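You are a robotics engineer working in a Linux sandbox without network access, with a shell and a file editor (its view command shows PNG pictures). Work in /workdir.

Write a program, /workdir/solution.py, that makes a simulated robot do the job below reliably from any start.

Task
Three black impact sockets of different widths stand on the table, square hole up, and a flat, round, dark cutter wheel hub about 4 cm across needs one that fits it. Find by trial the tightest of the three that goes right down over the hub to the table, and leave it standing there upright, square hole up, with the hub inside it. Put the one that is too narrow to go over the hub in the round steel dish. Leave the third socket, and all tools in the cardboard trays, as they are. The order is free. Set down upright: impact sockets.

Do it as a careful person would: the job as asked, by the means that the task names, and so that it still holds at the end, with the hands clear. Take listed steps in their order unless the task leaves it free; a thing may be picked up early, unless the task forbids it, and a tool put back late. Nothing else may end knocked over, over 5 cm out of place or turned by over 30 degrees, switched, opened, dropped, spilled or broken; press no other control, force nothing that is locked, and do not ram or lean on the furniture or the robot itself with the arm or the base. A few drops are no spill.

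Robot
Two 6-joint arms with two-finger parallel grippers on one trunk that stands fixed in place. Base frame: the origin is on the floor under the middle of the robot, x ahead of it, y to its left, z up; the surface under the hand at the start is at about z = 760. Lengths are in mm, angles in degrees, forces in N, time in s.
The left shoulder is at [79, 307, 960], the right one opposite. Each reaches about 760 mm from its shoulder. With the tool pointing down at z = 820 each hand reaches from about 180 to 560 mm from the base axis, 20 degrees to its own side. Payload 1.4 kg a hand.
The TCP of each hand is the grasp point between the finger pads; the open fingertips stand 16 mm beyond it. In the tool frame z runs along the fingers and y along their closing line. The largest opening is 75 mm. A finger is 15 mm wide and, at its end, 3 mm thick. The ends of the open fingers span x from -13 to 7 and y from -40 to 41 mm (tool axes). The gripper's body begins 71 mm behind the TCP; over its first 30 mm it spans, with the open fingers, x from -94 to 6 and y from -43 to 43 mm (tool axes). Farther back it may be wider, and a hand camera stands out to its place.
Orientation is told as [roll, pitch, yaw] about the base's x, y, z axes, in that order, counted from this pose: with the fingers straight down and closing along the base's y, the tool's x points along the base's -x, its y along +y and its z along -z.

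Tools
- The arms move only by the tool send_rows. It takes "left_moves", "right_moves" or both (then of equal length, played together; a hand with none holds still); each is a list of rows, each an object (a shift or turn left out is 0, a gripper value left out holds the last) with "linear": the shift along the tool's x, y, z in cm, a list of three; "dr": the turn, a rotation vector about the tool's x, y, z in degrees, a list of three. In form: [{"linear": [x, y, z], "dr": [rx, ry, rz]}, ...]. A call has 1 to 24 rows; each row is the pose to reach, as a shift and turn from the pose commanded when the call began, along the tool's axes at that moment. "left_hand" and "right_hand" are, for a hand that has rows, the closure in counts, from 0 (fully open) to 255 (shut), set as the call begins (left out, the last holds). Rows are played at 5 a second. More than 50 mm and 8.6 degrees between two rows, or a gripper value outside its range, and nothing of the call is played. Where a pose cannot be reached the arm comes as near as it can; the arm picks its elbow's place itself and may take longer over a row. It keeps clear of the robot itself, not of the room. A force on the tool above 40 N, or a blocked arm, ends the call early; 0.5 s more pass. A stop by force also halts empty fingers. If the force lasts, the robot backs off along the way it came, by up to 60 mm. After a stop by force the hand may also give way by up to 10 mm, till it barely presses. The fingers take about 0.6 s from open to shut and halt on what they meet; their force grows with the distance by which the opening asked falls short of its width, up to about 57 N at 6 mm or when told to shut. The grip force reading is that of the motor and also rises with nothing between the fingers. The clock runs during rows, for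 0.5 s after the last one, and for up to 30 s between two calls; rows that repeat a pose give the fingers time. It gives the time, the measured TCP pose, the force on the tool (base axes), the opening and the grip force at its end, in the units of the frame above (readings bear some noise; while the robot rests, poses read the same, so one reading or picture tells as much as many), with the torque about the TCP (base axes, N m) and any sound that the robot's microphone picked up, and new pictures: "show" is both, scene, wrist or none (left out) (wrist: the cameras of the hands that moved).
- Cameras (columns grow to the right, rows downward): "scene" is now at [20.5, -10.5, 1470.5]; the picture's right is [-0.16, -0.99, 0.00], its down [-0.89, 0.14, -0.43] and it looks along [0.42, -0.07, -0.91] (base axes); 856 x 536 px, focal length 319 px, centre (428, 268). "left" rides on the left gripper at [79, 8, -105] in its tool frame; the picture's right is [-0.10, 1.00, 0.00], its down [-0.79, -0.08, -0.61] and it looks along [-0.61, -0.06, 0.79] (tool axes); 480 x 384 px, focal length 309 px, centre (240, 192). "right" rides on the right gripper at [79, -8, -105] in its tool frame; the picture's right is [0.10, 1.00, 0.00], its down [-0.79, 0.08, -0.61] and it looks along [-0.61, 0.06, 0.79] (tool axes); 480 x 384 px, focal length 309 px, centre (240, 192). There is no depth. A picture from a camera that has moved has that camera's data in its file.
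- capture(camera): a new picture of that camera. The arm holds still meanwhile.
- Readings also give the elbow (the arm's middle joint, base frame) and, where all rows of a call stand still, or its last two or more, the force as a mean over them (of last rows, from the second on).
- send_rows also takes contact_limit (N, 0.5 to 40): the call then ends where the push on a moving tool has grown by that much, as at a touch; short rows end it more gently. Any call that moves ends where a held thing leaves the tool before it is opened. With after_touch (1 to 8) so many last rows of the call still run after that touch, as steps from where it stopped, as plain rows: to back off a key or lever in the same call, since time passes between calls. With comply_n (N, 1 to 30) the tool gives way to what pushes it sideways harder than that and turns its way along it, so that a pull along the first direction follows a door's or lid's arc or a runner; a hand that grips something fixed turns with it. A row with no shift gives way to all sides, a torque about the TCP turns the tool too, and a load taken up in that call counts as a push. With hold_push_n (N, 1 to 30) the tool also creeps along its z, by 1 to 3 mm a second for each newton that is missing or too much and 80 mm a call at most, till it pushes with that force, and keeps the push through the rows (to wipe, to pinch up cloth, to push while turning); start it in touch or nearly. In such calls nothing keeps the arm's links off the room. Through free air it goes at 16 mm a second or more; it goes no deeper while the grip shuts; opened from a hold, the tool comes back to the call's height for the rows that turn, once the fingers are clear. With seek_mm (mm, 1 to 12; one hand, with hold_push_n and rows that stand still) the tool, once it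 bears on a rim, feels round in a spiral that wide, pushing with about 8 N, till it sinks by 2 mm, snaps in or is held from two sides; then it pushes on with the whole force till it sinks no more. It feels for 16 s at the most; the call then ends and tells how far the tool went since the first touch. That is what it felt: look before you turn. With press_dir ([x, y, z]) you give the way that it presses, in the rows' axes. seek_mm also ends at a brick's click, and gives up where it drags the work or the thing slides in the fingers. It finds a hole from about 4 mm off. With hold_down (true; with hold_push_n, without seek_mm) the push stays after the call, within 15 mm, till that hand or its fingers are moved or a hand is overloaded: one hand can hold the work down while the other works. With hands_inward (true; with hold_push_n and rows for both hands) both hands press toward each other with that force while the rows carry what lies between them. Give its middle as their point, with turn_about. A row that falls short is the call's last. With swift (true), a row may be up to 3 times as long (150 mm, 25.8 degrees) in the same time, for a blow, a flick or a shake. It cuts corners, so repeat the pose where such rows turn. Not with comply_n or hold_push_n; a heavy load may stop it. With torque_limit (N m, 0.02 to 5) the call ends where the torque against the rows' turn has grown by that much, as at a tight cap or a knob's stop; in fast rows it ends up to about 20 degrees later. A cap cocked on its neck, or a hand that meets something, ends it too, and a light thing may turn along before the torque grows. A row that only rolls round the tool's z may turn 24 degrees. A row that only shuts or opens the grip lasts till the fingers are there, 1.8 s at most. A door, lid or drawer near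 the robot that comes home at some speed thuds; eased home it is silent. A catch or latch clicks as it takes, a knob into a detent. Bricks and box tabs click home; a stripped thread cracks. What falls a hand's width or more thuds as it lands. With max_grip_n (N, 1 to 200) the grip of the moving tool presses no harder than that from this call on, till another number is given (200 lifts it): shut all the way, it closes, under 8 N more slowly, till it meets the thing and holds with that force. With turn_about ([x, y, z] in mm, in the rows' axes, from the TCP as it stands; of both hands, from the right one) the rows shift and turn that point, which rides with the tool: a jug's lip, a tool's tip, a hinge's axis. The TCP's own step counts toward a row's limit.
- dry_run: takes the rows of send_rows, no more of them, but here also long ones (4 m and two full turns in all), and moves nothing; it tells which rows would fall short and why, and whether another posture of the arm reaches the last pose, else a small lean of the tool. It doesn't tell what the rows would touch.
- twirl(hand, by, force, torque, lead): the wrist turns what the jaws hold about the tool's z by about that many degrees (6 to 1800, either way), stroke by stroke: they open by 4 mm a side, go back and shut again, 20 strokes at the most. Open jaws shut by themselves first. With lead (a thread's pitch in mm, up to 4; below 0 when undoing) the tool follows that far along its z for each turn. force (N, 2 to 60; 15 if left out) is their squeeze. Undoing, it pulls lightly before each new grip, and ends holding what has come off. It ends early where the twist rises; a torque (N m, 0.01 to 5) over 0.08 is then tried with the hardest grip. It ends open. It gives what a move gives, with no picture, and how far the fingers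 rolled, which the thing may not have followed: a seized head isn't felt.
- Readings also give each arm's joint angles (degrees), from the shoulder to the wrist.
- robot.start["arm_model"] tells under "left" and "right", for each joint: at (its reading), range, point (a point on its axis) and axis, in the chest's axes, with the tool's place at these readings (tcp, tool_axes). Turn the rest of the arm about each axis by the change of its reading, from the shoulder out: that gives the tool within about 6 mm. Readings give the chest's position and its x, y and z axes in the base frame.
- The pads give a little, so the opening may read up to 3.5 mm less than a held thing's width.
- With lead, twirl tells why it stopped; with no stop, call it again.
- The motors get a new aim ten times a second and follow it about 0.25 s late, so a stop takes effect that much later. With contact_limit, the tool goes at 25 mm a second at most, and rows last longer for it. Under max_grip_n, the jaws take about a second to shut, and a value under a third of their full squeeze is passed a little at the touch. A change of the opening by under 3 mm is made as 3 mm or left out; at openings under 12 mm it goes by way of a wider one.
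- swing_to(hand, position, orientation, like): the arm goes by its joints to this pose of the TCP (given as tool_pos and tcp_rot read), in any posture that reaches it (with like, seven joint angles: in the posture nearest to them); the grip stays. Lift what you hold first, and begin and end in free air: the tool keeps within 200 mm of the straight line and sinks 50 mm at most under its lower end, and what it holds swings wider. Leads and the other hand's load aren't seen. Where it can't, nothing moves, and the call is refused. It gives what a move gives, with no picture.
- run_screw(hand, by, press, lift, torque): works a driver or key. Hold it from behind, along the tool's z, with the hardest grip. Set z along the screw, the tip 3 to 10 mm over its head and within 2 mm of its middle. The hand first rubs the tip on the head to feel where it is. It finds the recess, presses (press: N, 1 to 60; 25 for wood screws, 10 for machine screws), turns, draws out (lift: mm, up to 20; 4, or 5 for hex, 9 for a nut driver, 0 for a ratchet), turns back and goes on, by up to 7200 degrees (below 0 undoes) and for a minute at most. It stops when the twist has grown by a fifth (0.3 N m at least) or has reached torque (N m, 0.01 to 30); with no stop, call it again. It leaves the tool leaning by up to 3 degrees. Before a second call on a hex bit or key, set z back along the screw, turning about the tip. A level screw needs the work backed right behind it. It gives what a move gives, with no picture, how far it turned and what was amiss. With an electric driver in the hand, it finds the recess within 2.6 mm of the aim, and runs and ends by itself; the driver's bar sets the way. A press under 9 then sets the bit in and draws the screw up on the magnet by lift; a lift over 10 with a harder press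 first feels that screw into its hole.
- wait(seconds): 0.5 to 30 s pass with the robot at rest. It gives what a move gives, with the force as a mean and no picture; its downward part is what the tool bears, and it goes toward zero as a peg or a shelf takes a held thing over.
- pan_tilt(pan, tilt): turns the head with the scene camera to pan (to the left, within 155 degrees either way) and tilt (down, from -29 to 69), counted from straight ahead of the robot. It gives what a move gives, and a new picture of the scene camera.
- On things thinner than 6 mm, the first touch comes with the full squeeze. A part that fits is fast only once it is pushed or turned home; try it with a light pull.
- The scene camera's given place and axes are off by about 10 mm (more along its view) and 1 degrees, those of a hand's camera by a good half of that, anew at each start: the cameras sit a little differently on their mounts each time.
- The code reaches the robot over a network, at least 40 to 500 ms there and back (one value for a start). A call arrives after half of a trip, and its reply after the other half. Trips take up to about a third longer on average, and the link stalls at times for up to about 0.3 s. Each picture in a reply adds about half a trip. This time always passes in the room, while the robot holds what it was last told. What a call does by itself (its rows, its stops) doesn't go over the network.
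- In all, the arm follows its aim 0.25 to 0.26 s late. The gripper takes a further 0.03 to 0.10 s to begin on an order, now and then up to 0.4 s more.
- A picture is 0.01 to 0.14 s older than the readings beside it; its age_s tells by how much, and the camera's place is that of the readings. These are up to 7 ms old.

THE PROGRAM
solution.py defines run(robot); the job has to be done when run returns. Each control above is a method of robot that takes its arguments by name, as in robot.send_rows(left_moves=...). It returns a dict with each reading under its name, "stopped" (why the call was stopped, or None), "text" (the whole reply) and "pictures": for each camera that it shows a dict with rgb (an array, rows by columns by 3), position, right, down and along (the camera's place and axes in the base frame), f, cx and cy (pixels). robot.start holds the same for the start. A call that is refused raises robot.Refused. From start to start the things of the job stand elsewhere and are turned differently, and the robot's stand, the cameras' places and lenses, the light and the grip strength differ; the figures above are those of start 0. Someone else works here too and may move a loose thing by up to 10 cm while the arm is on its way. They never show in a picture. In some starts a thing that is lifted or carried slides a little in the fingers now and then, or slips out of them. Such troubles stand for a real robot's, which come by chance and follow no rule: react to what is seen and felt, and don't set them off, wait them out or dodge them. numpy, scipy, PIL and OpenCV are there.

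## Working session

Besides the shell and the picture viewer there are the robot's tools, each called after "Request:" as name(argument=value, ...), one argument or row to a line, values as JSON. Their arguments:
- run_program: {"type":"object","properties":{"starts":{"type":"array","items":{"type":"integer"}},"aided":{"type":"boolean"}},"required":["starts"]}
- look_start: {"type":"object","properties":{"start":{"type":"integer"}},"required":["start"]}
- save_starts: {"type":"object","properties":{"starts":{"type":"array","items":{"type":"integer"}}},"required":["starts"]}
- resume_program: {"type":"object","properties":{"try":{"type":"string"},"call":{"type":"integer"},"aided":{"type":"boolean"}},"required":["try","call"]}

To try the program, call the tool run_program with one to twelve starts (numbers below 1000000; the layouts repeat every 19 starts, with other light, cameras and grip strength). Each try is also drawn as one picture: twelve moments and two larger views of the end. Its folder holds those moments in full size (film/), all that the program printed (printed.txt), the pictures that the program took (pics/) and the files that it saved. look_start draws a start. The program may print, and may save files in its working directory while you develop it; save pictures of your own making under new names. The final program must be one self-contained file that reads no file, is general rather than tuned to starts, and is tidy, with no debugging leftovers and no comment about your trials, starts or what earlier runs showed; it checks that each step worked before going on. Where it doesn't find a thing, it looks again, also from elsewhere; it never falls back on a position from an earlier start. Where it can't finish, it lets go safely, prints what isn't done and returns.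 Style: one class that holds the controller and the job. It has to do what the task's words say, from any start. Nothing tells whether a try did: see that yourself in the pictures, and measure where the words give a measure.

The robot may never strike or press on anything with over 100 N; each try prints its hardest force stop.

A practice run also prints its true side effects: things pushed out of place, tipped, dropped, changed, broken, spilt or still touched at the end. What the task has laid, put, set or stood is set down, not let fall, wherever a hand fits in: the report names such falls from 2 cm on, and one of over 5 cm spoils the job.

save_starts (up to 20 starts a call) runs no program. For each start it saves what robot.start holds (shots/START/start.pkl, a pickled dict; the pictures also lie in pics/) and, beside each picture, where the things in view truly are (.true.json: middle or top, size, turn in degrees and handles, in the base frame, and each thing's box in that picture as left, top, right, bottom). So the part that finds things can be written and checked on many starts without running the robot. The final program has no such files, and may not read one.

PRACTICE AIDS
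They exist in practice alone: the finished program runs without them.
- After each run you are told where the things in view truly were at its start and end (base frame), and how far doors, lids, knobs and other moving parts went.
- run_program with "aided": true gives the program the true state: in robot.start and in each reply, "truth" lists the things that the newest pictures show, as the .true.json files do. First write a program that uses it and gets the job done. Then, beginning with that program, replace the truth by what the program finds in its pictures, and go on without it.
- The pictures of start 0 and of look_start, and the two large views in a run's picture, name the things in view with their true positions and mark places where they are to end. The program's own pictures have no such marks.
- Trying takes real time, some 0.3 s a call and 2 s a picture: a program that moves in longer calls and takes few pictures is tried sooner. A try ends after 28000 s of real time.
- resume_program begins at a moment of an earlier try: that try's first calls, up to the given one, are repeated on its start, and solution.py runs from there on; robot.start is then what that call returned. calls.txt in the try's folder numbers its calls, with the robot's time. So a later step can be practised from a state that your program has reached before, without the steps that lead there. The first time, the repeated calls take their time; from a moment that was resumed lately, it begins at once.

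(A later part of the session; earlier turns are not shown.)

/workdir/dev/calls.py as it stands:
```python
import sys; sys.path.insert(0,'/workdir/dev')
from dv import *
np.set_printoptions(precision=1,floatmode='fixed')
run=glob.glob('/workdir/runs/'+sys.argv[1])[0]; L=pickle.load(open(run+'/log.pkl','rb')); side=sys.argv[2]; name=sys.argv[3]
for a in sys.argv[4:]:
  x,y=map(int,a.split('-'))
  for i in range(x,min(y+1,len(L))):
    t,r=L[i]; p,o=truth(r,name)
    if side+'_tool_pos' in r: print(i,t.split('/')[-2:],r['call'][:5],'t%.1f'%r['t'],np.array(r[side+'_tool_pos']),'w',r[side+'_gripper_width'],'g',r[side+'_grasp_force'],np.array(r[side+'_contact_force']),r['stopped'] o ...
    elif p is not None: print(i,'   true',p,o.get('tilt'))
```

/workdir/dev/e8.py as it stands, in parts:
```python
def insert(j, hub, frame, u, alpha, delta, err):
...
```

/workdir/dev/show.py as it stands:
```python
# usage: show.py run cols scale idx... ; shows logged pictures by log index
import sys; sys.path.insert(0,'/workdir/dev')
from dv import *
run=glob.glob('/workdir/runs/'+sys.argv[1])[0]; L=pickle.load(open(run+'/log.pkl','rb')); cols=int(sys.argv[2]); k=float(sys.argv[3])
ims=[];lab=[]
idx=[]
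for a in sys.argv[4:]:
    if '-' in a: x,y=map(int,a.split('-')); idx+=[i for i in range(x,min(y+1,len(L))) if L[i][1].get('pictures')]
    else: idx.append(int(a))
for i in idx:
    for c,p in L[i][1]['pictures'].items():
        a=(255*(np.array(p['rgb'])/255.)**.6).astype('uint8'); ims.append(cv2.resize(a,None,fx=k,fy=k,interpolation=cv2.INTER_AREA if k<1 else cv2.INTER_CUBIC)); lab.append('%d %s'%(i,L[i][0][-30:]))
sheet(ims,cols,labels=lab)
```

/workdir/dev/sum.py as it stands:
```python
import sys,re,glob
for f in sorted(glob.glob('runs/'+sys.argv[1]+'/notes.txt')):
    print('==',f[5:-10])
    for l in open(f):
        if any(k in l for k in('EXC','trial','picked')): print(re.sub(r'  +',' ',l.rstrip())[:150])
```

Request:
run_program(
  starts=[8,9,6,1,3,5,7,10],
  aided=true,
)

```text
start 8: the program ran to its end; ended at 35 s after 46 calls; force stops 0; side effects: socket tipped; picture: runs/014_start8/film.png
truly, at the start (base frame, mm): large impact socket middle [690.0, 70.0, 788.0], turned -90.0 degrees; cutter wheel hub middle [650.0, -50.0, 767.0], turned -90.0 degrees; loose impact socket middle [710.0, -150.0, 788.0], turned -90.0 degrees; dish top [660.0, -300.0, 774.0], turned -90.0 degrees; giant impact socket middle [650.0, 220.0, 802.0], turned -90.0 degrees; steel parts dish middle [660.0, -300.0, 781.0], turned -90.0 degrees
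truly, at the end (base frame, mm): large impact socket middle [690.0, 70.0, 788.0], turned -90.0 degrees; cutter wheel hub middle [650.0, -50.0, 767.0], turned -90.0 degrees; loose impact socket middle [816.0, -177.0, 791.0], turned -130.0 degrees; dish top [660.0, -300.0, 774.0], turned -90.0 degrees; giant impact socket middle [650.0, 220.0, 802.0], turned -90.0 degrees; coin middle [780.0, -240.0, 761.0], turned -90.0 degrees; steel parts dish middle [660.0, -300.0, 781.0], turned -90.0 degrees; microfibre cloth middle [914.0, -83.0, 763.0], its own corners [[796.0, 31.0, 763.0], [802.0, -192.0, 761.0], [1023.0, -194.0, 763.0], [1023.0, 30.0, 764.0]], 100% lying open; lot ticket middle [830.0, -330.0, 760.0], turned -90.0 degrees; rubber stamp middle [1010.0, -280.0, 799.0], turned -90.0 degrees; wire brush middle [900.0, 120.0, 780.0], turned 0.0 degrees; ink pad middle [1020.0, -410.0, 768.0], turned -90.0 degrees; cash box key middle [1139.0, -142.0, 796.0], turned to 0.0 degrees (shut 0.0, open 90.0); pliers handle middle [1079.0, 51.0, 764.0], turned to 1.2 degrees (shut 0.0, open 32.0); steel bench block middle [820.0, 250.0, 771.0], turned -90.0 degrees; small snap ring pliers middle [1096.0, 61.0, 764.0], turned -90.0 degrees
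truly, parts that move: pliers handle turns from 0 (shut) to 32 (open) degrees: 1.2 at the start, 1.2 to 1.2 on the way, 1.2 at the end; cash box key turns from 0 (shut) to 90 (open) degrees: 0 at the start, 0 to 0 on the way, 0 at the end
Starting over: the socket is not where it was in the fingers
Starting over: the socket is not where it was in the fingers
Starting over: the socket is not where it was in the fingers
Starting over: the socket is not where it was in the fingers
Starting over: the socket is not where it was in the fingers
Starting over: the socket is not where it was in the fingers
Starting over: the socket is not where it was in the fingers
Starting over: the socket is not where it was in the fingers
Starting over: the socket is not where it was in the fingers
Starting over: the socket is not where it was in the fingers
Starting over: the socket is not where it was in the fingers
Starting over: the socket is not where it was in the fingers
Starting over: the socket is not where it was in the fingers
Starting over: the socket is not where it was in the fingers
Not done.

start 9: the program ran to its end; ended at 156 s after 152 calls; force stops 0; side effects: none; picture: runs/014_start9/film.png
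truly, at the start (base frame, mm): large impact socket middle [490.0, 270.0, 788.0], turned -90.0 degrees; cutter wheel hub middle [450.0, 150.0, 767.0], turned -90.0 degrees; loose impact socket middle [510.0, 50.0, 788.0], turned -90.0 degrees; dish top [460.0, -100.0, 774.0], turned -90.0 degrees; giant impact socket middle [450.0, 420.0, 802.0], turned -90.0 degrees; steel parts dish middle [460.0, -100.0, 781.0], turned -90.0 degrees; coin middle [580.0, -40.0, 761.0], turned -90.0 degrees; lot ticket middle [630.0, -130.0, 760.0], turned -90.0 degrees; steel flat bar middle [400.0, -420.0, 764.0], turned -90.0 degrees
truly, at the end (base frame, mm): large impact socket middle [465.0, 143.0, 788.0], turned -106.0 degrees; loose impact socket middle [474.0, -111.0, 802.0], turned -105.0 degrees; dish top [460.0, -100.0, 774.0], turned -90.0 degrees; giant impact socket middle [450.0, 420.0, 802.0], turned -90.0 degrees; vice jaw middle [325.0, -610.0, 830.0], slid to 0.0 (shut 0.0, open 80.0); steel flat bar middle [400.0, -420.0, 764.0], turned -90.0 degrees; vice screw bar middle [251.0, -610.0, 806.0], turned to 0.0 degrees (shut 0.0, open 200.0); oil sprayer trigger middle [573.0, -630.0, 985.0], turned to -0.0 degrees (shut 0.0, open 20.0); oil sprayer middle [610.0, -630.0, 895.0], turned 0.0 degrees; steel bench block middle [620.0, 450.0, 771.0], turned -90.0 degrees; oily rag middle [619.0, -383.0, 761.0], its own corners [[501.0, -263.0, 761.0], [500.0, -501.0, 761.0], [733.0, -506.0, 761.0], [740.0, -266.0, 761.0]], 100% lying open
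truly, parts that move: oil sprayer trigger turns from 0 (shut) to 20 (open) degrees: -0 at the start, -0 to -0 on the way, -0 at the end; vice jaw slides from 0 (shut) to 80 (open) mm: 0 at the start, 0 to 0 on the way, 0 at the end; vice screw bar turns from 0 (shut) to 200 (open) degrees: 0 at the start, 0 to 0 on the way, 0 at the end
Done: the narrowest socket is in the dish, the next stands over the hub.

start 6: the program ran to its end; ended at 266 s after 216 calls; force stops 0; side effects: none; picture: runs/014_start6/film.png
truly, at the start (base frame, mm): large impact socket middle [590.0, 270.0, 788.0], turned -90.0 degrees; cutter wheel hub middle [550.0, 150.0, 767.0], turned -90.0 degrees; loose impact socket middle [610.0, 50.0, 788.0], turned -90.0 degrees; dish top [560.0, -100.0, 774.0], turned -90.0 degrees; giant impact socket middle [550.0, 420.0, 802.0], turned -90.0 degrees; steel parts dish middle [560.0, -100.0, 781.0], turned -90.0 degrees
truly, at the end (base frame, mm): large impact socket middle [561.0, 145.0, 788.0], turned -104.0 degrees; loose impact socket middle [563.0, -103.0, 802.0], turned -56.0 degrees; dish top [560.0, -100.0, 774.0], turned -90.0 degrees; giant impact socket middle [550.0, 420.0, 802.0], turned -90.0 degrees; vice screw bar middle [351.0, -610.0, 806.0], turned to 0.0 degrees (shut 0.0, open 200.0); vice jaw middle [425.0, -610.0, 830.0], slid to 0.0 (shut 0.0, open 80.0); steel flat bar middle [500.0, -420.0, 764.0], turned -90.0 degrees; oil sprayer trigger middle [673.0, -630.0, 985.0], turned to -0.0 degrees (shut 0.0, open 20.0)
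truly, parts that move: vice screw bar turns from 0 (shut) to 200 (open) degrees: 0 at the start, 0 to 0 on the way, 0 at the end; oil sprayer trigger turns from 0 (shut) to 20 (open) degrees: -0 at the start, -0 to -0 on the way, -0 at the end; vice jaw slides from 0 (shut) to 80 (open) mm: 0 at the start, 0 to 0 on the way, 0 at the end; pliers handle turns from 0 (shut) to 32 (open) degrees: 1.2 at the start, 1.2 to 1.2 on the way, 1.2 at the end
Starting over: the narrow socket is not where it was
Starting over: the socket left the fingers
Done: the narrowest socket is in the dish, the next stands over the hub.

start 1: the program ran to its end; ended at 178 s after 164 calls; force stops 0; side effects: none; picture: runs/014_start1/film.png
truly, at the start (base frame, mm): large impact socket middle [490.0, 70.0, 788.0], turned -90.0 degrees; cutter wheel hub middle [450.0, -50.0, 767.0], turned -90.0 degrees; loose impact socket middle [510.0, -150.0, 788.0], turned -90.0 degrees; dish top [460.0, -300.0, 774.0], turned -90.0 degrees; giant impact socket middle [450.0, 220.0, 802.0], turned -90.0 degrees; steel parts dish middle [460.0, -300.0, 781.0], turned -90.0 degrees; coin middle [580.0, -240.0, 761.0], turned -90.0 degrees; lot ticket middle [630.0, -330.0, 760.0], turned -90.0 degrees; steel bench block middle [620.0, 250.0, 771.0], turned -90.0 degrees; steel flat bar middle [400.0, -620.0, 764.0], turned -90.0 degrees; flat screwdriver middle [695.0, 590.0, 776.0], turned 0.0 degrees; chrome socket middle [700.0, 390.0, 780.0], turned -90.0 degrees
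truly, at the end (base frame, mm): large impact socket middle [459.0, -44.0, 788.0], turned -101.0 degrees; loose impact socket middle [470.0, -298.0, 802.0], turned -122.0 degrees; dish top [460.0, -300.0, 774.0], turned -90.0 degrees; giant impact socket middle [450.0, 220.0, 802.0], turned -90.0 degrees; steel parts dish middle [460.0, -300.0, 781.0], turned -90.0 degrees; steel flat bar middle [400.0, -620.0, 764.0], turned -90.0 degrees; coin middle [580.0, -240.0, 761.0], turned -90.0 degrees; lot ticket middle [630.0, -330.0, 760.0], turned -90.0 degrees; vice jaw middle [325.0, -810.0, 830.0], slid to 0.0 (shut 0.0, open 80.0); oily rag middle [619.0, -583.0, 761.0], its own corners [[501.0, -463.0, 761.0], [500.0, -701.0, 761.0], [733.0, -706.0, 761.0], [740.0, -466.0, 761.0]], 100% lying open; steel bench block middle [620.0, 250.0, 771.0], turned -90.0 degrees; flat screwdriver middle [695.0, 590.0, 776.0], turned 0.0 degrees
truly, parts that move: vice jaw slides from 0 (shut) to 80 (open) mm: 0 at the start, 0 to 0 on the way, 0 at the end; pliers handle turns from 0 (shut) to 32 (open) degrees: 1.2 at the start, 1.2 to 1.2 on the way, 1.2 at the end; cash box key turns from 0 (shut) to 90 (open) degrees: 0 at the start, 0 to 0 on the way, 0 at the end
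Starting over: the narrow socket is not where it was
Done: the narrowest socket is in the dish, the next stands over the hub.

start 3: the program ran to its end; ended at 181 s after 156 calls; force stops 0; side effects: none; picture: runs/014_start3/film.png
truly, at the start (base frame, mm): large impact socket middle [540.0, 220.0, 788.0], turned -90.0 degrees; cutter wheel hub middle [500.0, 100.0, 767.0], turned -90.0 degrees; loose impact socket middle [560.0, 0.0, 788.0], turned -90.0 degrees; dish top [510.0, -150.0, 774.0], turned -90.0 degrees; giant impact socket middle [500.0, 370.0, 802.0], turned -90.0 degrees; steel parts dish middle [510.0, -150.0, 781.0], turned -90.0 degrees; coin middle [630.0, -90.0, 761.0], turned -90.0 degrees; lot ticket middle [680.0, -180.0, 760.0], turned -90.0 degrees; steel flat bar middle [450.0, -470.0, 764.0], turned -90.0 degrees
truly, at the end (base frame, mm): large impact socket middle [511.0, 94.0, 788.0], turned -105.0 degrees; loose impact socket middle [515.0, -160.0, 802.0], turned -104.0 degrees; dish top [510.0, -150.0, 774.0], turned -90.0 degrees; giant impact socket middle [500.0, 370.0, 802.0], turned -90.0 degrees; vice jaw middle [376.0, -660.0, 830.0], slid to 0.0 (shut 0.0, open 80.0); steel flat bar middle [450.0, -470.0, 764.0], turned -90.0 degrees; vice screw bar middle [301.0, -660.0, 806.0], turned to 0.0 degrees (shut 0.0, open 200.0); oil sprayer trigger middle [623.0, -680.0, 985.0], turned to -0.0 degrees (shut 0.0, open 20.0); steel parts dish middle [510.0, -150.0, 781.0], turned -90.0 degrees; steel bench block middle [670.0, 400.0, 771.0], turned -90.0 degrees; oily rag middle [669.0, -433.0, 761.0], its own corners [[551.0, -313.0, 761.0], [550.0, -551.0, 761.0], [784.0, -556.0,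 761.0], [790.0, -316.0, 761.0]], 100% lying open
truly, parts that move: vice jaw slides from 0 (shut) to 80 (open) mm: 0 at the start, 0 to 0 on the way, 0 at the end; vice screw bar turns from 0 (shut) to 200 (open) degrees: 0 at the start, 0 to 0 on the way, 0 at the end; oil sprayer trigger turns from 0 (shut) to 20 (open) degrees: -0 at the start, -0 to -0 on the way, -0 at the end; pliers handle turns from 0 (shut) to 32 (open) degrees: 1.2 at the start, 1.2 to 1.2 on the way, 1.2 at the end
Done: the narrowest socket is in the dish, the next stands over the hub.

start 5: the program ran to its end; ended at 97 s after 122 calls; force stops 0; side effects: none; picture: runs/014_start5/film.png
truly, at the start (base frame, mm): large impact socket middle [490.0, 120.0, 788.0], turned -90.0 degrees; cutter wheel hub middle [450.0, 0.0, 767.0], turned -90.0 degrees; loose impact socket middle [510.0, -100.0, 788.0], turned -90.0 degrees; giant impact socket middle [450.0, 270.0, 802.0], turned -90.0 degrees; steel parts dish middle [460.0, -250.0, 781.0], turned -90.0 degrees; coin middle [580.0, -190.0, 761.0], turned -90.0 degrees; steel bench block middle [620.0, 300.0, 771.0], turned -90.0 degrees; lot ticket middle [630.0, -280.0, 760.0], turned -90.0 degrees
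truly, at the end (base frame, mm): large impact socket middle [476.0, 66.0, 788.0], turned -105.0 degrees; cutter wheel hub middle [457.0, 5.0, 767.0], turned -91.0 degrees; loose impact socket middle [464.0, -248.0, 802.0], turned -97.0 degrees; dish top [460.0, -250.0, 774.0], turned -90.0 degrees; giant impact socket middle [450.0, 270.0, 802.0], turned -90.0 degrees; microfibre cloth middle [712.0, -32.0, 763.0], its own corners [[598.0, 86.0, 763.0], [593.0, -139.0, 763.0], [819.0, -145.0, 763.0], [824.0, 79.0, 764.0]], 100% lying open; wire brush middle [700.0, 170.0, 780.0], turned 0.0 degrees; coin middle [580.0, -190.0, 761.0], turned -90.0 degrees; steel bench block middle [620.0, 300.0, 771.0], turned -90.0 degrees; steel parts dish middle [460.0, -250.0, 781.0], turned -90.0 degrees; steel flat bar middle [400.0, -570.0, 764.0], turned -90.0 degrees; machinist riser block middle [730.0, 300.0, 771.0], turned -90.0 degrees; lot ticket middle [630.0, -280.0, 760.0], turned -90.0 degrees; vice jaw middle [325.0, -760.0, 830.0], slid to 0.0 (shut 0.0, open 80.0); pliers handle middle [879.0, 101.0, 764.0], turned to 1.2 degrees (shut 0.0, open 32.0); small snap ring pliers middle [896.0, 111.0, 764.0], turned -90.0 degrees
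truly, parts that move: vice jaw slides from 0 (shut) to 80 (open) mm: 0 at the start, 0 to 0 on the way, 0 at the end; vice screw bar turns from 0 (shut) to 200 (open) degrees: 0 at the start, 0 to 0 on the way, 0 at the end; oil sprayer trigger turns from 0 (shut) to 20 (open) degrees: -0 at the start, -0 to -0 on the way, -0 at the end; pliers handle turns from 0 (shut) to 32 (open) degrees: 1.2 at the start, 1.2 to 1.2 on the way, 1.2 at the end; cash box key turns from 0 (shut) to 90 (open) degrees: 0 at the start, 0 to 0 on the way, 0 at the end
Starting over: the socket is not where it was in the fingers
Starting over: the socket is not where it was in the fingers
Starting over: the socket is not where it was in the fingers
Starting over: the socket is not where it was in the fingers
Starting over: the socket is not where it was in the fingers
Starting over: the socket is not where it was in the fingers
Starting over: the socket is not where it was in the fingers
Starting over: the socket is not where it was in the fingers
Starting over: the socket is not where it was in the fingers
Starting over: the socket is not where it was in the fingers
Starting over: the socket is not where it was in the fingers
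Starting over: the socket is not where it was in the fingers
Starting over: the socket is not where it was in the fingers
Not done.

start 7: the program ran to its end; ended at 138 s after 152 calls; force stops 0; side effects: none; picture: runs/014_start7/film.png
truly, at the start (base frame, mm): large impact socket middle [540.0, 70.0, 788.0], turned -90.0 degrees; cutter wheel hub middle [500.0, -50.0, 767.0], turned -90.0 degrees; loose impact socket middle [560.0, -150.0, 788.0], turned -90.0 degrees; dish top [510.0, -300.0, 774.0], turned -90.0 degrees; giant impact socket middle [500.0, 220.0, 802.0], turned -90.0 degrees; steel parts dish middle [510.0, -300.0, 781.0], turned -90.0 degrees; coin middle [630.0, -240.0, 761.0], turned -90.0 degrees; lot ticket middle [680.0, -330.0, 760.0], turned -90.0 degrees; steel flat bar middle [450.0, -620.0, 764.0], turned -90.0 degrees
truly, at the end (base frame, mm): large impact socket middle [511.0, -47.0, 788.0], turned -102.0 degrees; loose impact socket middle [523.0, -297.0, 802.0], turned -107.0 degrees; dish top [510.0, -300.0, 774.0], turned -90.0 degrees; giant impact socket middle [500.0, 220.0, 802.0], turned -90.0 degrees; steel flat bar middle [450.0, -620.0, 764.0], turned -90.0 degrees; steel parts dish middle [510.0, -300.0, 781.0], turned -90.0 degrees; vice jaw middle [375.0, -810.0, 830.0], slid to 0.0 (shut 0.0, open 80.0); vice screw bar middle [301.0, -810.0, 806.0], turned to 0.0 degrees (shut 0.0, open 200.0)
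truly, parts that move: vice jaw slides from 0 (shut) to 80 (open) mm: 0 at the start, 0 to 0 on the way, 0 at the end; pliers handle turns from 0 (shut) to 32 (open) degrees: 1.2 at the start, 1.2 to 1.2 on the way, 1.2 at the end; cash box key turns from 0 (shut) to 90 (open) degrees: 0 at the start, 0 to 0 on the way, 0 at the end; vice screw bar turns from 0 (shut) to 200 (open) degrees: 0 at the start, 0 to 0 on the way, 0 at the end
Done: the narrowest socket is in the dish, the next stands over the hub.

start 10: the program ran to its end; ended at 182 s after 166 calls; force stops 0; side effects: none; picture: runs/014_start10/film.png
truly, at the start (base frame, mm): large impact socket middle [540.0, 70.0, 788.0], turned -90.0 degrees; cutter wheel hub middle [500.0, -50.0, 767.0], turned -90.0 degrees; loose impact socket middle [560.0, -150.0, 788.0], turned -90.0 degrees; dish top [510.0, -300.0, 774.0], turned -90.0 degrees; giant impact socket middle [500.0, 220.0, 802.0], turned -90.0 degrees; steel parts dish middle [510.0, -300.0, 781.0], turned -90.0 degrees; coin middle [630.0, -240.0, 761.0], turned -90.0 degrees; lot ticket middle [680.0, -330.0, 760.0], turned -90.0 degrees
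truly, at the end (base frame, mm): large impact socket middle [506.0, -47.0, 788.0], turned -102.0 degrees; loose impact socket middle [522.0, -295.0, 802.0], turned -106.0 degrees; dish top [510.0, -300.0, 774.0], turned -90.0 degrees; giant impact socket middle [500.0, 220.0, 802.0], turned -90.0 degrees; steel parts dish middle [510.0, -300.0, 781.0], turned -90.0 degrees; steel flat bar middle [450.0, -620.0, 764.0], turned -90.0 degrees; vice jaw middle [375.0, -810.0, 830.0], slid to 0.0 (shut 0.0, open 80.0)
truly, parts that move: vice jaw slides from 0 (shut) to 80 (open) mm: 0 at the start, 0 to 0 on the way, 0 at the end; pliers handle turns from 0 (shut) to 32 (open) degrees: 1.2 at the start, 1.2 to 1.2 on the way, 1.2 at the end; oil sprayer trigger turns from 0 (shut) to 20 (open) degrees: -0 at the start, -0 to -0 on the way, -0 at the end
Starting over: the left arm cannot reach that far
Starting over: the left arm cannot reach that far
Starting over: the left arm cannot reach that far
Starting over: the left arm cannot reach that far
Starting over: the left arm cannot reach that far
Starting over: the left arm cannot reach that far
Starting over: the left arm cannot reach that far
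Starting over: the left arm cannot reach that far
Starting over: the left arm cannot reach that far
Starting over: the left arm cannot reach that far
Starting over: the left arm cannot reach that far
Starting over: the left arm cannot reach that far
Not done.
```

```bash
cd /workdir; python3 dev/sum.py '014*' | awk '!/not where it was in the|cannot reach/ || c[$4]++<2'; tail -22 runs/014_start8/notes.txt | head -10 | cut -c1-150; python3 dev/calls.py 014_start8 right narrow 24-46;  python3 dev/calls.py 014_start5 left middle 112-122; python3 dev/show.py 014_start8 4 .75 20-46; cp /tmp/m.png /tmp/a.png; python3 dev/show.py 014_start5 4 .75 105-122
```

```text
== 014_start1
 16 19.7 EXC /pick RuntimeError('the narrow socket is not where it was')
 44 53.0 picked eye [ 1.0 -0.1 -3.0] bend [ 1.0 -0.6 -0.9] bias [ 7.3 25.3 9.9] w 44.5
 66 73.0 trial False [ 6.0 5.4 12.0] true [456.0 -45.0 774.0] 1 hub [458.0 -44.0 760.0]
121 134.4 picked eye [-1.4 -0.7 5.2] bend [ 2.6 2.3 -2.3] bias [ 7.9 -0.9 12.2] w 56.2
145 155.6 trial True [ 1.0 -1.1 3.4] true [459.0 -45.0 765.0] 2 hub [459.0 -44.0 760.0]
== 014_start10
 28 28.6 picked eye [ 2.6 1.5 -3.2] bend [-0.2 1.3 0.0] bias [-5.7 3.2 5.6] w 47.9
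 50 45.3 trial False [ 5.2 3.3 12.3] true [503.0 -48.0 774.0] 1 hub [507.0 -47.0 760.0]
109 105.7 picked eye [-2.1 -2.7 5.1] bend [-1.6 -3.5 1.4] bias [ -0.3 -10.8 0.3] w 58.3
135 125.0 trial True [ 0.3 -0.1 1.5] true [508.0 -48.0 762.0] 3 hub [507.0 -47.0 760.0]
155 146.3 EXC /survey/park/move RuntimeError('the left arm cannot reach that far')
156 149.5 EXC /survey/park/move RuntimeError('the left arm cannot reach that far')
== 014_start3
 29 36.7 picked eye [-1.3 2.6 -0.8] bend [-0.7 1.9 0.6] bias [ 6.4 -15.9 7.0] w 44.3
 52 59.8 trial False [ 8.2 -2.7 13.2] true [507.0 98.0 774.0] 3 hub [511.0 95.0 760.0]
115 135.4 picked eye [-1.3 2.6 -0.8] bend [-0.6 2.2 0.5] bias [ 3.7 -17.4 6.4] w 58.7
137 156.8 trial True [ 0.6 -0.6 2.7] true [511.0 95.0 764.0] 0 hub [511.0 95.0 760.0]
== 014_start5
 30 26.8 picked eye [-0.0 -2.5 -6.8] bend [-0.1 -1.6 0.0] bias [ 8.5 -1.9 -2.2] w 47.7
 49 39.4 trial False [ 4.8 3.7 13.4] true [454.0 2.0 774.0] 1 hub [457.0 5.0 760.0]
104 87.6 picked eye [-3.7 3.4 -3.8] bend [ 1.1 3.5 -0.9] bias [ 5.1 -7.8 9.5] w 58.2
110 91.1 EXC /try_on_hub/find_hub/in_hand RuntimeError('the socket is not where it was in the fingers')
111 91.1 EXC /put_back/carry/in_hand RuntimeError('the socket is not where it was in the fingers')
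112 91.1 EXC /put_back/carry/in_hand RuntimeError('the socket is not where it was in the fingers')
== 014_start6
 20 26.5 EXC /pick RuntimeError('the narrow socket is not where it was')
 52 68.2 picked eye [-0.1 -6.8 5.1] bend [ 3.0 -0.8 -2.4] bias [ 3.3 -4.7 0.6] w 47.9
 59 76.6 EXC /try_on_hub/find_hub/carry/move/swing RuntimeError('the socket left the fingers')
 90 117.8 picked eye [-0.1 -6.8 5.1] bend [ 3.1 0.3 -2.7] bias [ 3.6 -1.2 1.4] w 47.9
112 140.2 trial False [ 8.0 -2.6 13.3] true [556.0 148.0 774.0] 2 hub [560.0 146.0 760.0]
176 219.7 picked eye [-0.1 -6.8 5.1] bend [ 3.5 0.7 -2.9] bias [ 3.9 10.0 -0.4] w 56.0
198 242.2 trial True [ 0.2 -0.1 2.5] true [559.0 145.0 763.0] 1 hub [560.0 146.0 760.0]
== 014_start7
 26 26.8 picked eye [-2.3 1.7 4.4] bend [-0.4 -0.9 0.3] bias [-8.8 6.9 -2.4] w 47.7
 52 45.7 trial False [ 7.7 2.6 13.5] true [506.0 -48.0 774.0] 2 hub [510.0 -45.0 760.0]
109 100.1 picked eye [ 5.7 0.8 -10.7] bend [-0.7 0.3 0.5] bias [-8.7 3.7 0.8] w 57.9
132 116.9 trial True [ 0.5 -1.4 3.8] true [510.0 -47.0 764.0] 0 hub [511.0 -47.0 760.0]
== 014_start8
 30 27.5 picked eye [-3.7 -3.1 1.1] bend [-3.7 -4.6 3.1] bias [ 17.2 18.9 -12.7] w 45.6
 33 29.2 EXC /try_on_hub/find_hub/carry/in_hand RuntimeError('the socket is not where it was in the fingers')
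== 014_start9
 28 31.4 picked eye [ 2.3 -4.3 -0.4] bend [-1.8 1.5 1.6] bias [-22.2 -11.6 4.8] w 44.5
 49 49.7 trial False [10.0 -3.8 13.8] true [459.0 147.0 774.0] 1 hub [461.0 145.0 760.0]
112 117.4 picked eye [ 2.3 -4.3 -0.4] bend [-1.5 1.8 1.3] bias [-20.4 -9.8 3.6] w 58.9
134 136.0 trial True [ 2.0 -1.0 4.0] true [462.0 144.0 763.0] 0 hub [463.0 144.0 760.0]
 43  29.2   locate narrow none true [ 816.0 -177.0  763.0]
 43  29.2   locate narrow none true [ 816.0 -177.0  763.0]
 43  29.2   locate narrow none true [ 816.0 -177.0  763.0]
 43  29.2 EXC /put_back/carry/in_hand RuntimeError('the socket is not where it was in the fingers')
 44  29.2   locate narrow none true [ 816.0 -177.0  763.0]
 44  29.2   locate narrow none true [ 816.0 -177.0  763.0]
 44  29.2   locate narrow none true [ 816.0 -177.0  763.0]
 44  29.2   locate narrow none true [ 816.0 -177.0  763.0]
 44  29.2   locate narrow none true [ 816.0 -177.0  763.0]
 44  29.2 EXC /put_back/carry/in_hand RuntimeError('the socket is not where it was in the fingers')
24    true [ 710.0 -150.0  760.0] 0
25 ['move', 'swing'] swing t23.7 [ 725.6 -149.4  786.7] w 74.9 g 0.0 [-2.7 -0.4  1.6]  
26    true [ 710.0 -150.0  760.0] 0
27 ['', 'pick'] send_ t25.8 [ 725.8 -149.4  785.8] w 45.6 g 49.7 [-3.3  0.0  1.5]  
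28    true [ 710.0 -150.0  761.0] 1
29 ['move', 'swing'] swing t26.7 [ 727.0 -148.6  787.1] w 45.6 g 49.4 [ 5.5  2.2 -5.7]  
30 ['move', 'swing'] swing t27.5 [ 726.5 -147.9  787.6] w 45.6 g 49.7 [ 2.9 -0.4 -6.7]  
31 ['move', 'swing'] swing t28.4 [ 718.9 -151.5  781.1] w 45.6 g 49.1 [ 4.8  2.4 -6.9]  
32 ['move', 'swing'] swing t29.2 [ 743.0 -145.3  847.2] w 37.1 g 0.1 [ 5.7  1.0 -3.7]  
33    true [ 773.0 -163.0  765.0] 116
34    true [ 816.0 -177.0  763.0] 177
35    true [ 816.0 -177.0  763.0] 177
36    true [ 816.0 -177.0  763.0] 177
37    true [ 816.0 -177.0  763.0] 177
38    true [ 816.0 -177.0  763.0] 177
39    true [ 816.0 -177.0  763.0] 177
40    true [ 816.0 -177.0  763.0] 177
41    true [ 816.0 -177.0  763.0] 177
42    true [ 816.0 -177.0  763.0] 177
43    true [ 816.0 -177.0  763.0] 177
44    true [ 816.0 -177.0  763.0] 177
45    true [ 816.0 -177.0  763.0] 177
46    true [ 816.0 -177.0  763.0] 177
112    true [476.0  66.0 760.0] 0
113    true [476.0  66.0 760.0] 0
114    true [476.0  66.0 760.0] 0
115    true [476.0  66.0 760.0] 0
116    true [476.0  66.0 760.0] 0
117    true [476.0  66.0 760.0] 0
118    true [476.0  66.0 760.0] 0
119    true [476.0  66.0 760.0] 0
120    true [476.0  66.0 760.0] 0
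121    true [476.0  66.0 760.0] 0
122    true [476.0  66.0 760.0] 0
```

View /tmp/a.png

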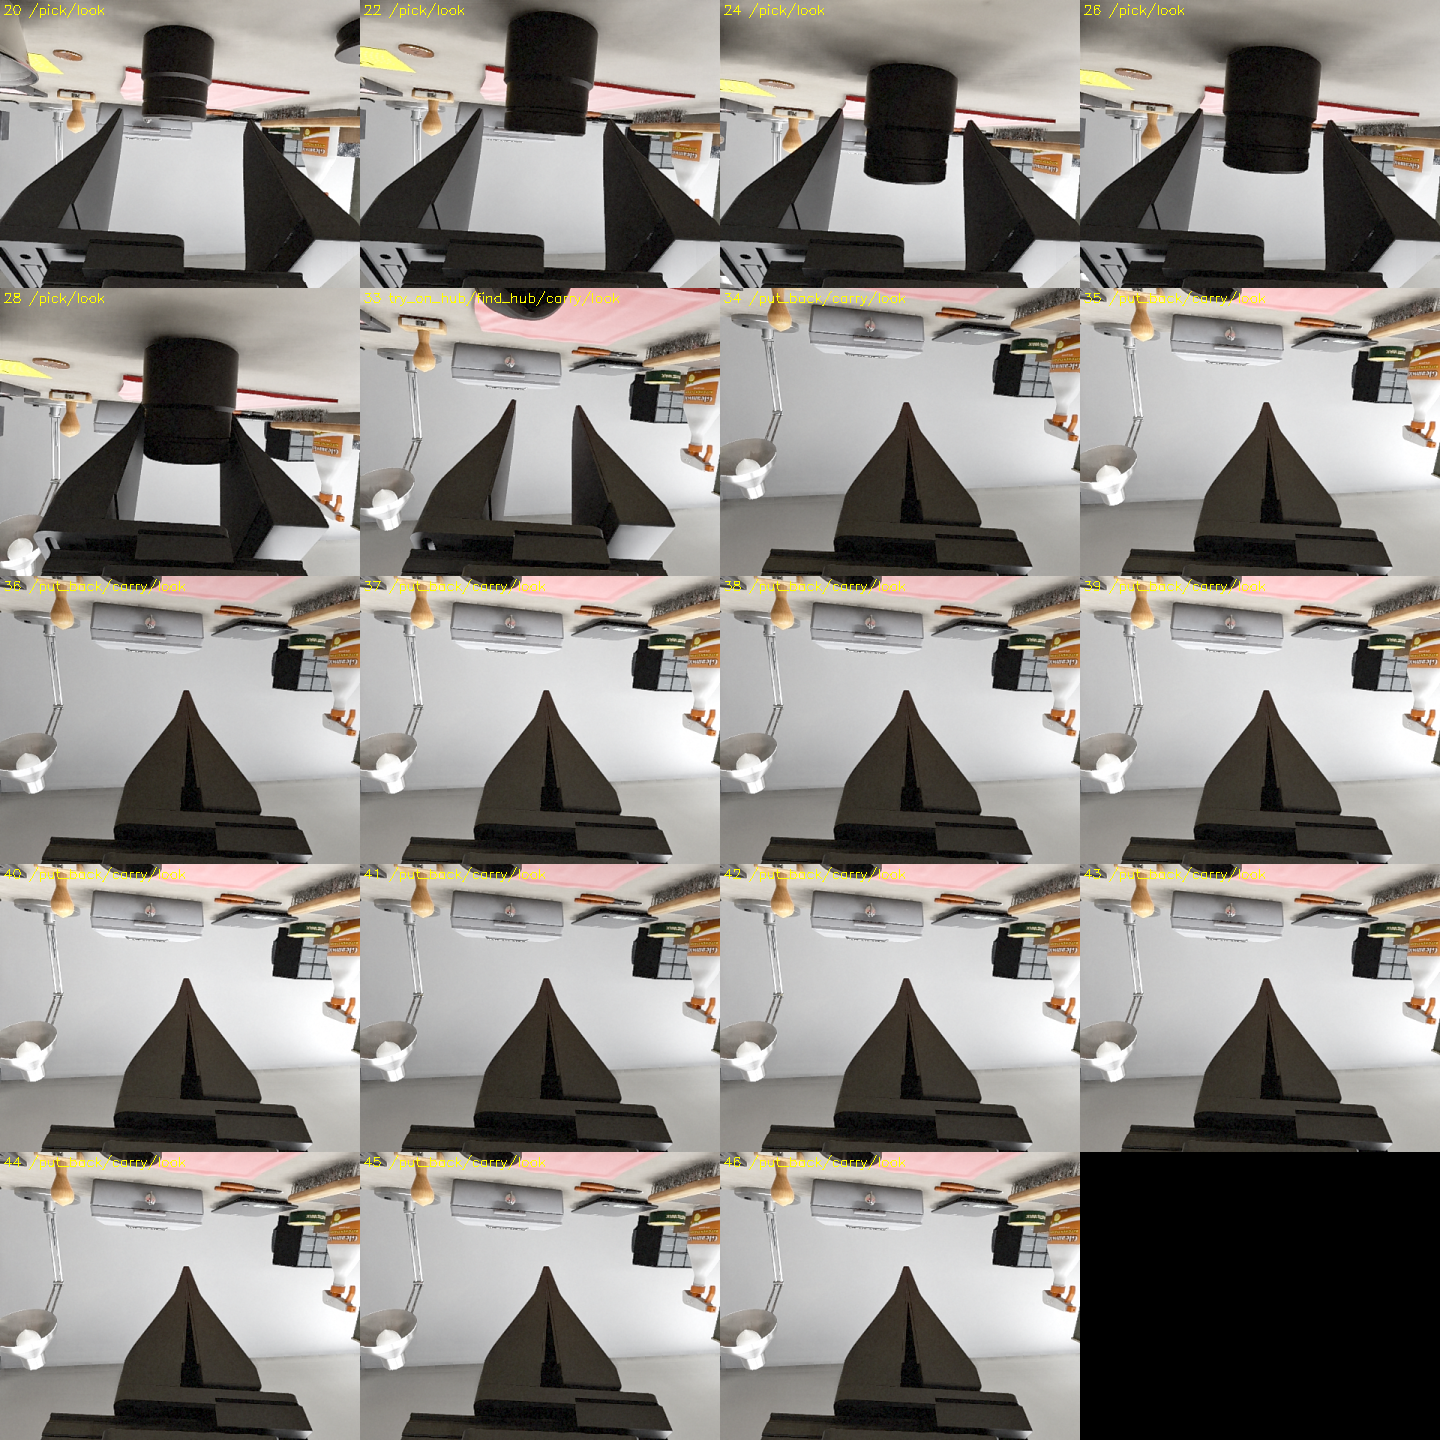

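```bash
cd /workdir && head -16 runs/014_start8/notes.txt | cut -c1-160; cat > dev/jt.py <<'E'
import sys; sys.path.insert(0,'/workdir/dev')
from dv import *
np.set_printoptions(formatter={'float':lambda x:'%5.1f'%x})
L=pickle.load(open(glob.glob('runs/'+sys.argv[1])[0]+'/log.pkl','rb'))
for i in range(int(sys.argv[2]),int(sys.argv[3])+1):
    t,r=L[i]
    if 'aim' in r: s=r['side']; print(i,'t%.1f'%r['t'],'aim',r['aim'][:4],'meas',r['meas'][:4],'pos',np.array(r[s+'_tool_pos']),'pitch %.1f'%-r[s+'_tcp_rot'][1],'w',r[s+'_gripper_width'],r[s+'_grasp_force'])
E
python3 dev/jt.py 014_start8 17 32; python3 dev/jt.py 014_start5 101 110; python3 dev/jt.py 014_start6 52 59;  python3 dev/jt.py 014_start10 145 155
```

```text
  8   7.9 survey {'dish': [-5.0, -20.0, 0.0], 'wide': [3.0, -13.0, 0.0], 'middle': [-2.0, -15.0, 0.0], 'narrow': [-3.0, -18.0, 0.0], 'hub': [-3.0, -16.0, 0.0]}
  8   7.9 plan right pitch 48 [12, 22, -2]
 15  16.7   locate narrow d [  1.0  12.9 -21.3] ax [2.6 4.8] sup 1.00 n 120 true [ 710.0 -150.0  760.0]
 18  18.7   locate narrow d [ 2.8 -2.9  0.0] ax [0.2 0.5] sup 1.00 n 120 true [ 710.0 -150.0  760.0]
 18  18.7 plan right pitch 55 [12, 22, -2]
 20  20.3   locate narrow d [ 2.2 -4.1 -1.4] ax [0.7 0.3] sup 0.93 n 112 true [ 710.0 -150.0  760.0]
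 22  21.5   locate narrow d [-2.2 -1.6 -4.8] ax [-0.7 -0.1] sup 0.94 n 113 true [ 710.0 -150.0  760.0]
 24  22.7   locate narrow d [4.5 1.2 4.2] ax [-1.5 -0.6] sup 0.94 n 113 true [ 710.0 -150.0  760.0]
 26  23.7   locate narrow d [1.6 1.1 0.5] ax [-1.6 -0.6] sup 0.94 n 113 true [ 710.0 -150.0  760.0]
 28  25.8   inhand [-0.4  0.4 -3.0] tilt [-1.8  0.5] true [ 710.0 -150.0  761.0] 1 mouth [ 724.8 -149.9  747.8]
 30  27.5 picked eye [-3.7 -3.1  1.1] bend [-3.7 -4.6  3.1] bias [ 17.2  18.9 -12.7] w 45.6
 33  29.2   locate narrow none true [ 773.0 -163.0  765.0]
 33  29.2   locate narrow none true [ 773.0 -163.0  765.0]
 33  29.2   locate narrow none true [ 773.0 -163.0  765.0]
 33  29.2   locate narrow none true [ 773.0 -163.0  765.0]
 33  29.2   locate narrow none true [ 773.0 -163.0  765.0]
17 t18.7 aim [ 15.5  52.2  72.3  10.5] meas [ 15.4  51.8  72.5  11.6] pos [642.2 -157.8 832.6] pitch 44.2 w 74.9 0.0
19 t20.3 aim [ 14.9  59.4  67.8   1.0] meas [ 15.1  58.9  67.7   2.4] pos [679.4 -151.4 813.9] pitch 51.0 w 74.9 0.1
21 t21.5 aim [ 14.3  70.4  49.9   9.3] meas [ 14.4  69.8  49.3   9.8] pos [713.1 -151.2 800.0] pitch 51.0 w 74.9 0.0
23 t22.7 aim [ 14.1  75.4  43.2  11.3] meas [ 14.2  75.1  42.8  11.8] pos [719.6 -151.8 780.0] pitch 50.2 w 74.9 0.0
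25 t23.7 aim [ 14.2  77.0  38.8  14.1] meas [ 14.3  76.8  37.9  14.5] pos [725.6 -149.4 786.7] pitch 50.6 w 74.9 0.0
29 t26.7 aim [ 14.2  74.0  39.3  10.9] meas [ 14.2  76.4  39.1  12.9] pos [727.0 -148.6 787.1] pitch 51.5 w 45.6 49.4
30 t27.5 aim [ 14.2  72.5  38.7   8.9] meas [ 14.3  76.2  39.4  12.9] pos [726.5 -147.9 787.6] pitch 51.4 w 45.6 49.7
31 t28.4 aim [ 14.0  74.6  32.8  14.4] meas [ 14.1  79.1  32.4  21.3] pos [718.9 -151.5 781.1] pitch 47.2 w 45.6 49.1
32 t29.2 aim [ 13.9  73.4  27.2  19.1] meas [ 14.0  78.0  24.2  23.2] pos [743.0 -145.3 847.2] pitch 54.6 w 37.1 0.1
102 t86.0 aim [ 24.2  30.6 119.5 -20.6] meas [ 24.3  31.5 120.1 -19.0] pos [495.2 111.4 803.2] pitch 47.4 w 58.2 52.1
103 t86.8 aim [ 24.2  29.5 118.8 -22.3] meas [ 24.3  31.4 120.1 -19.0] pos [495.7 111.3 804.3] pitch 47.5 w 58.2 52.4
104 t87.6 aim [ 24.2  28.4 118.1 -24.0] meas [ 24.3  31.3 120.0 -19.0] pos [496.4 111.5 805.4] pitch 47.7 w 58.2 52.0
105 t88.5 aim [ 24.2  25.6 116.7 -21.1] meas [ 24.2  29.0 118.9 -15.7] pos [498.6 111.4 821.5] pitch 47.8 w 58.2 52.1
106 t89.3 aim [ 24.2  23.7 115.9 -18.1] meas [ 24.2  27.0 118.6 -13.6] pos [498.0 111.1 833.9] pitch 48.0 w 58.2 51.9
108 t90.3 aim [ 26.9  26.0 114.6 -17.3] meas [ 26.9  27.4 116.8 -12.3] pos [490.7  81.8 837.5] pitch 48.0 w 58.2 52.0
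109 t91.1 aim [ 29.4  27.2 113.0 -16.4] meas [ 29.2  28.9 115.1 -13.3] pos [486.6  51.3 838.6] pitch 49.4 w 59.1 0.0
52 t68.2 aim [ 25.9  52.4  71.2  14.3] meas [ 25.8  54.9  72.3  17.0] pos [556.8   4.1 800.6] pitch 43.2 w 47.9 51.0
53 t69.5 aim [ 26.0  50.8  68.8  18.0] meas [ 25.8  54.1  70.7  20.2] pos [555.7   4.3 811.8] pitch 42.5 w 47.9 50.4
54 t70.6 aim [ 26.3  49.9  66.5  21.6] meas [ 25.9  52.7  68.6  23.4] pos [557.8   2.7 832.0] pitch 42.7 w 47.9 51.0
55 t71.8 aim [ 26.5  49.5  63.9  25.3] meas [ 26.2  52.6  65.5  27.6] pos [557.6   2.4 843.5] pitch 41.6 w 47.9 50.8
56 t73.0 aim [ 26.5  49.2  61.3  28.9] meas [ 26.3  52.2  63.5  30.8] pos [556.1   3.2 853.5] pitch 40.7 w 47.9 51.4
58 t75.0 aim [ 26.5  42.9  74.0  18.9] meas [ 26.4  46.0  74.7  22.2] pos [550.2  18.0 856.7] pitch 40.9 w 47.9 51.4
145 t135.7 aim [ 38.1  30.6  94.2  18.4] meas [ 37.9  31.3  93.9  17.9] pos [453.6 -10.5 875.4] pitch 36.9 w 75.1 0.0
146 t136.6 aim [ 38.1  25.9  95.2  22.1] meas [ 37.9  26.5  95.0  21.5] pos [442.9  -2.5 900.8] pitch 37.0 w 75.1 0.0
147 t137.6 aim [ 32.4  16.8 101.9  28.5] meas [ 32.5  17.3 101.5  27.9] pos [425.2  59.5 921.3] pitch 32.9 w 75.1 0.0
148 t138.6 aim [ 25.3   9.0 105.7  36.6] meas [ 25.4   9.3 105.5  36.0] pos [408.1 124.8 941.5] pitch 28.7 w 75.1 0.0
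149 t139.6 aim [ 16.4   3.3 106.5  46.0] meas [ 16.5   3.9 106.0  45.6] pos [390.3 187.7 960.3] pitch 23.7 w 75.1 0.0
150 t140.7 aim [  5.9   0.0 103.5  55.7] meas [  6.0   0.4 104.0  55.2] pos [373.3 250.7 981.0] pitch 19.5 w 75.1 0.1
151 t141.7 aim [ -5.9   0.0  98.5  65.6] meas [ -5.8   0.4  98.9  65.3] pos [355.1 313.0 1000.8] pitch 14.8 w 75.1 0.1
152 t142.8 aim [-18.1   4.8  90.3  75.1] meas [-17.9   4.5  90.8  74.9] pos [337.8 376.1 1016.3] pitch 9.5 w 75.1 0.0
153 t143.8 aim [-29.5  11.1  78.2  84.7] meas [-29.4  10.4  78.9  84.1] pos [320.8 439.3 1039.1] pitch 6.5 w 75.1 0.2
154 t144.9 aim [-28.2   5.1  84.1  78.8] meas [-28.3   5.4  83.6  79.1] pos [320.7 -438.8 1042.4] pitch 11.8 w 74.9 0.1
```

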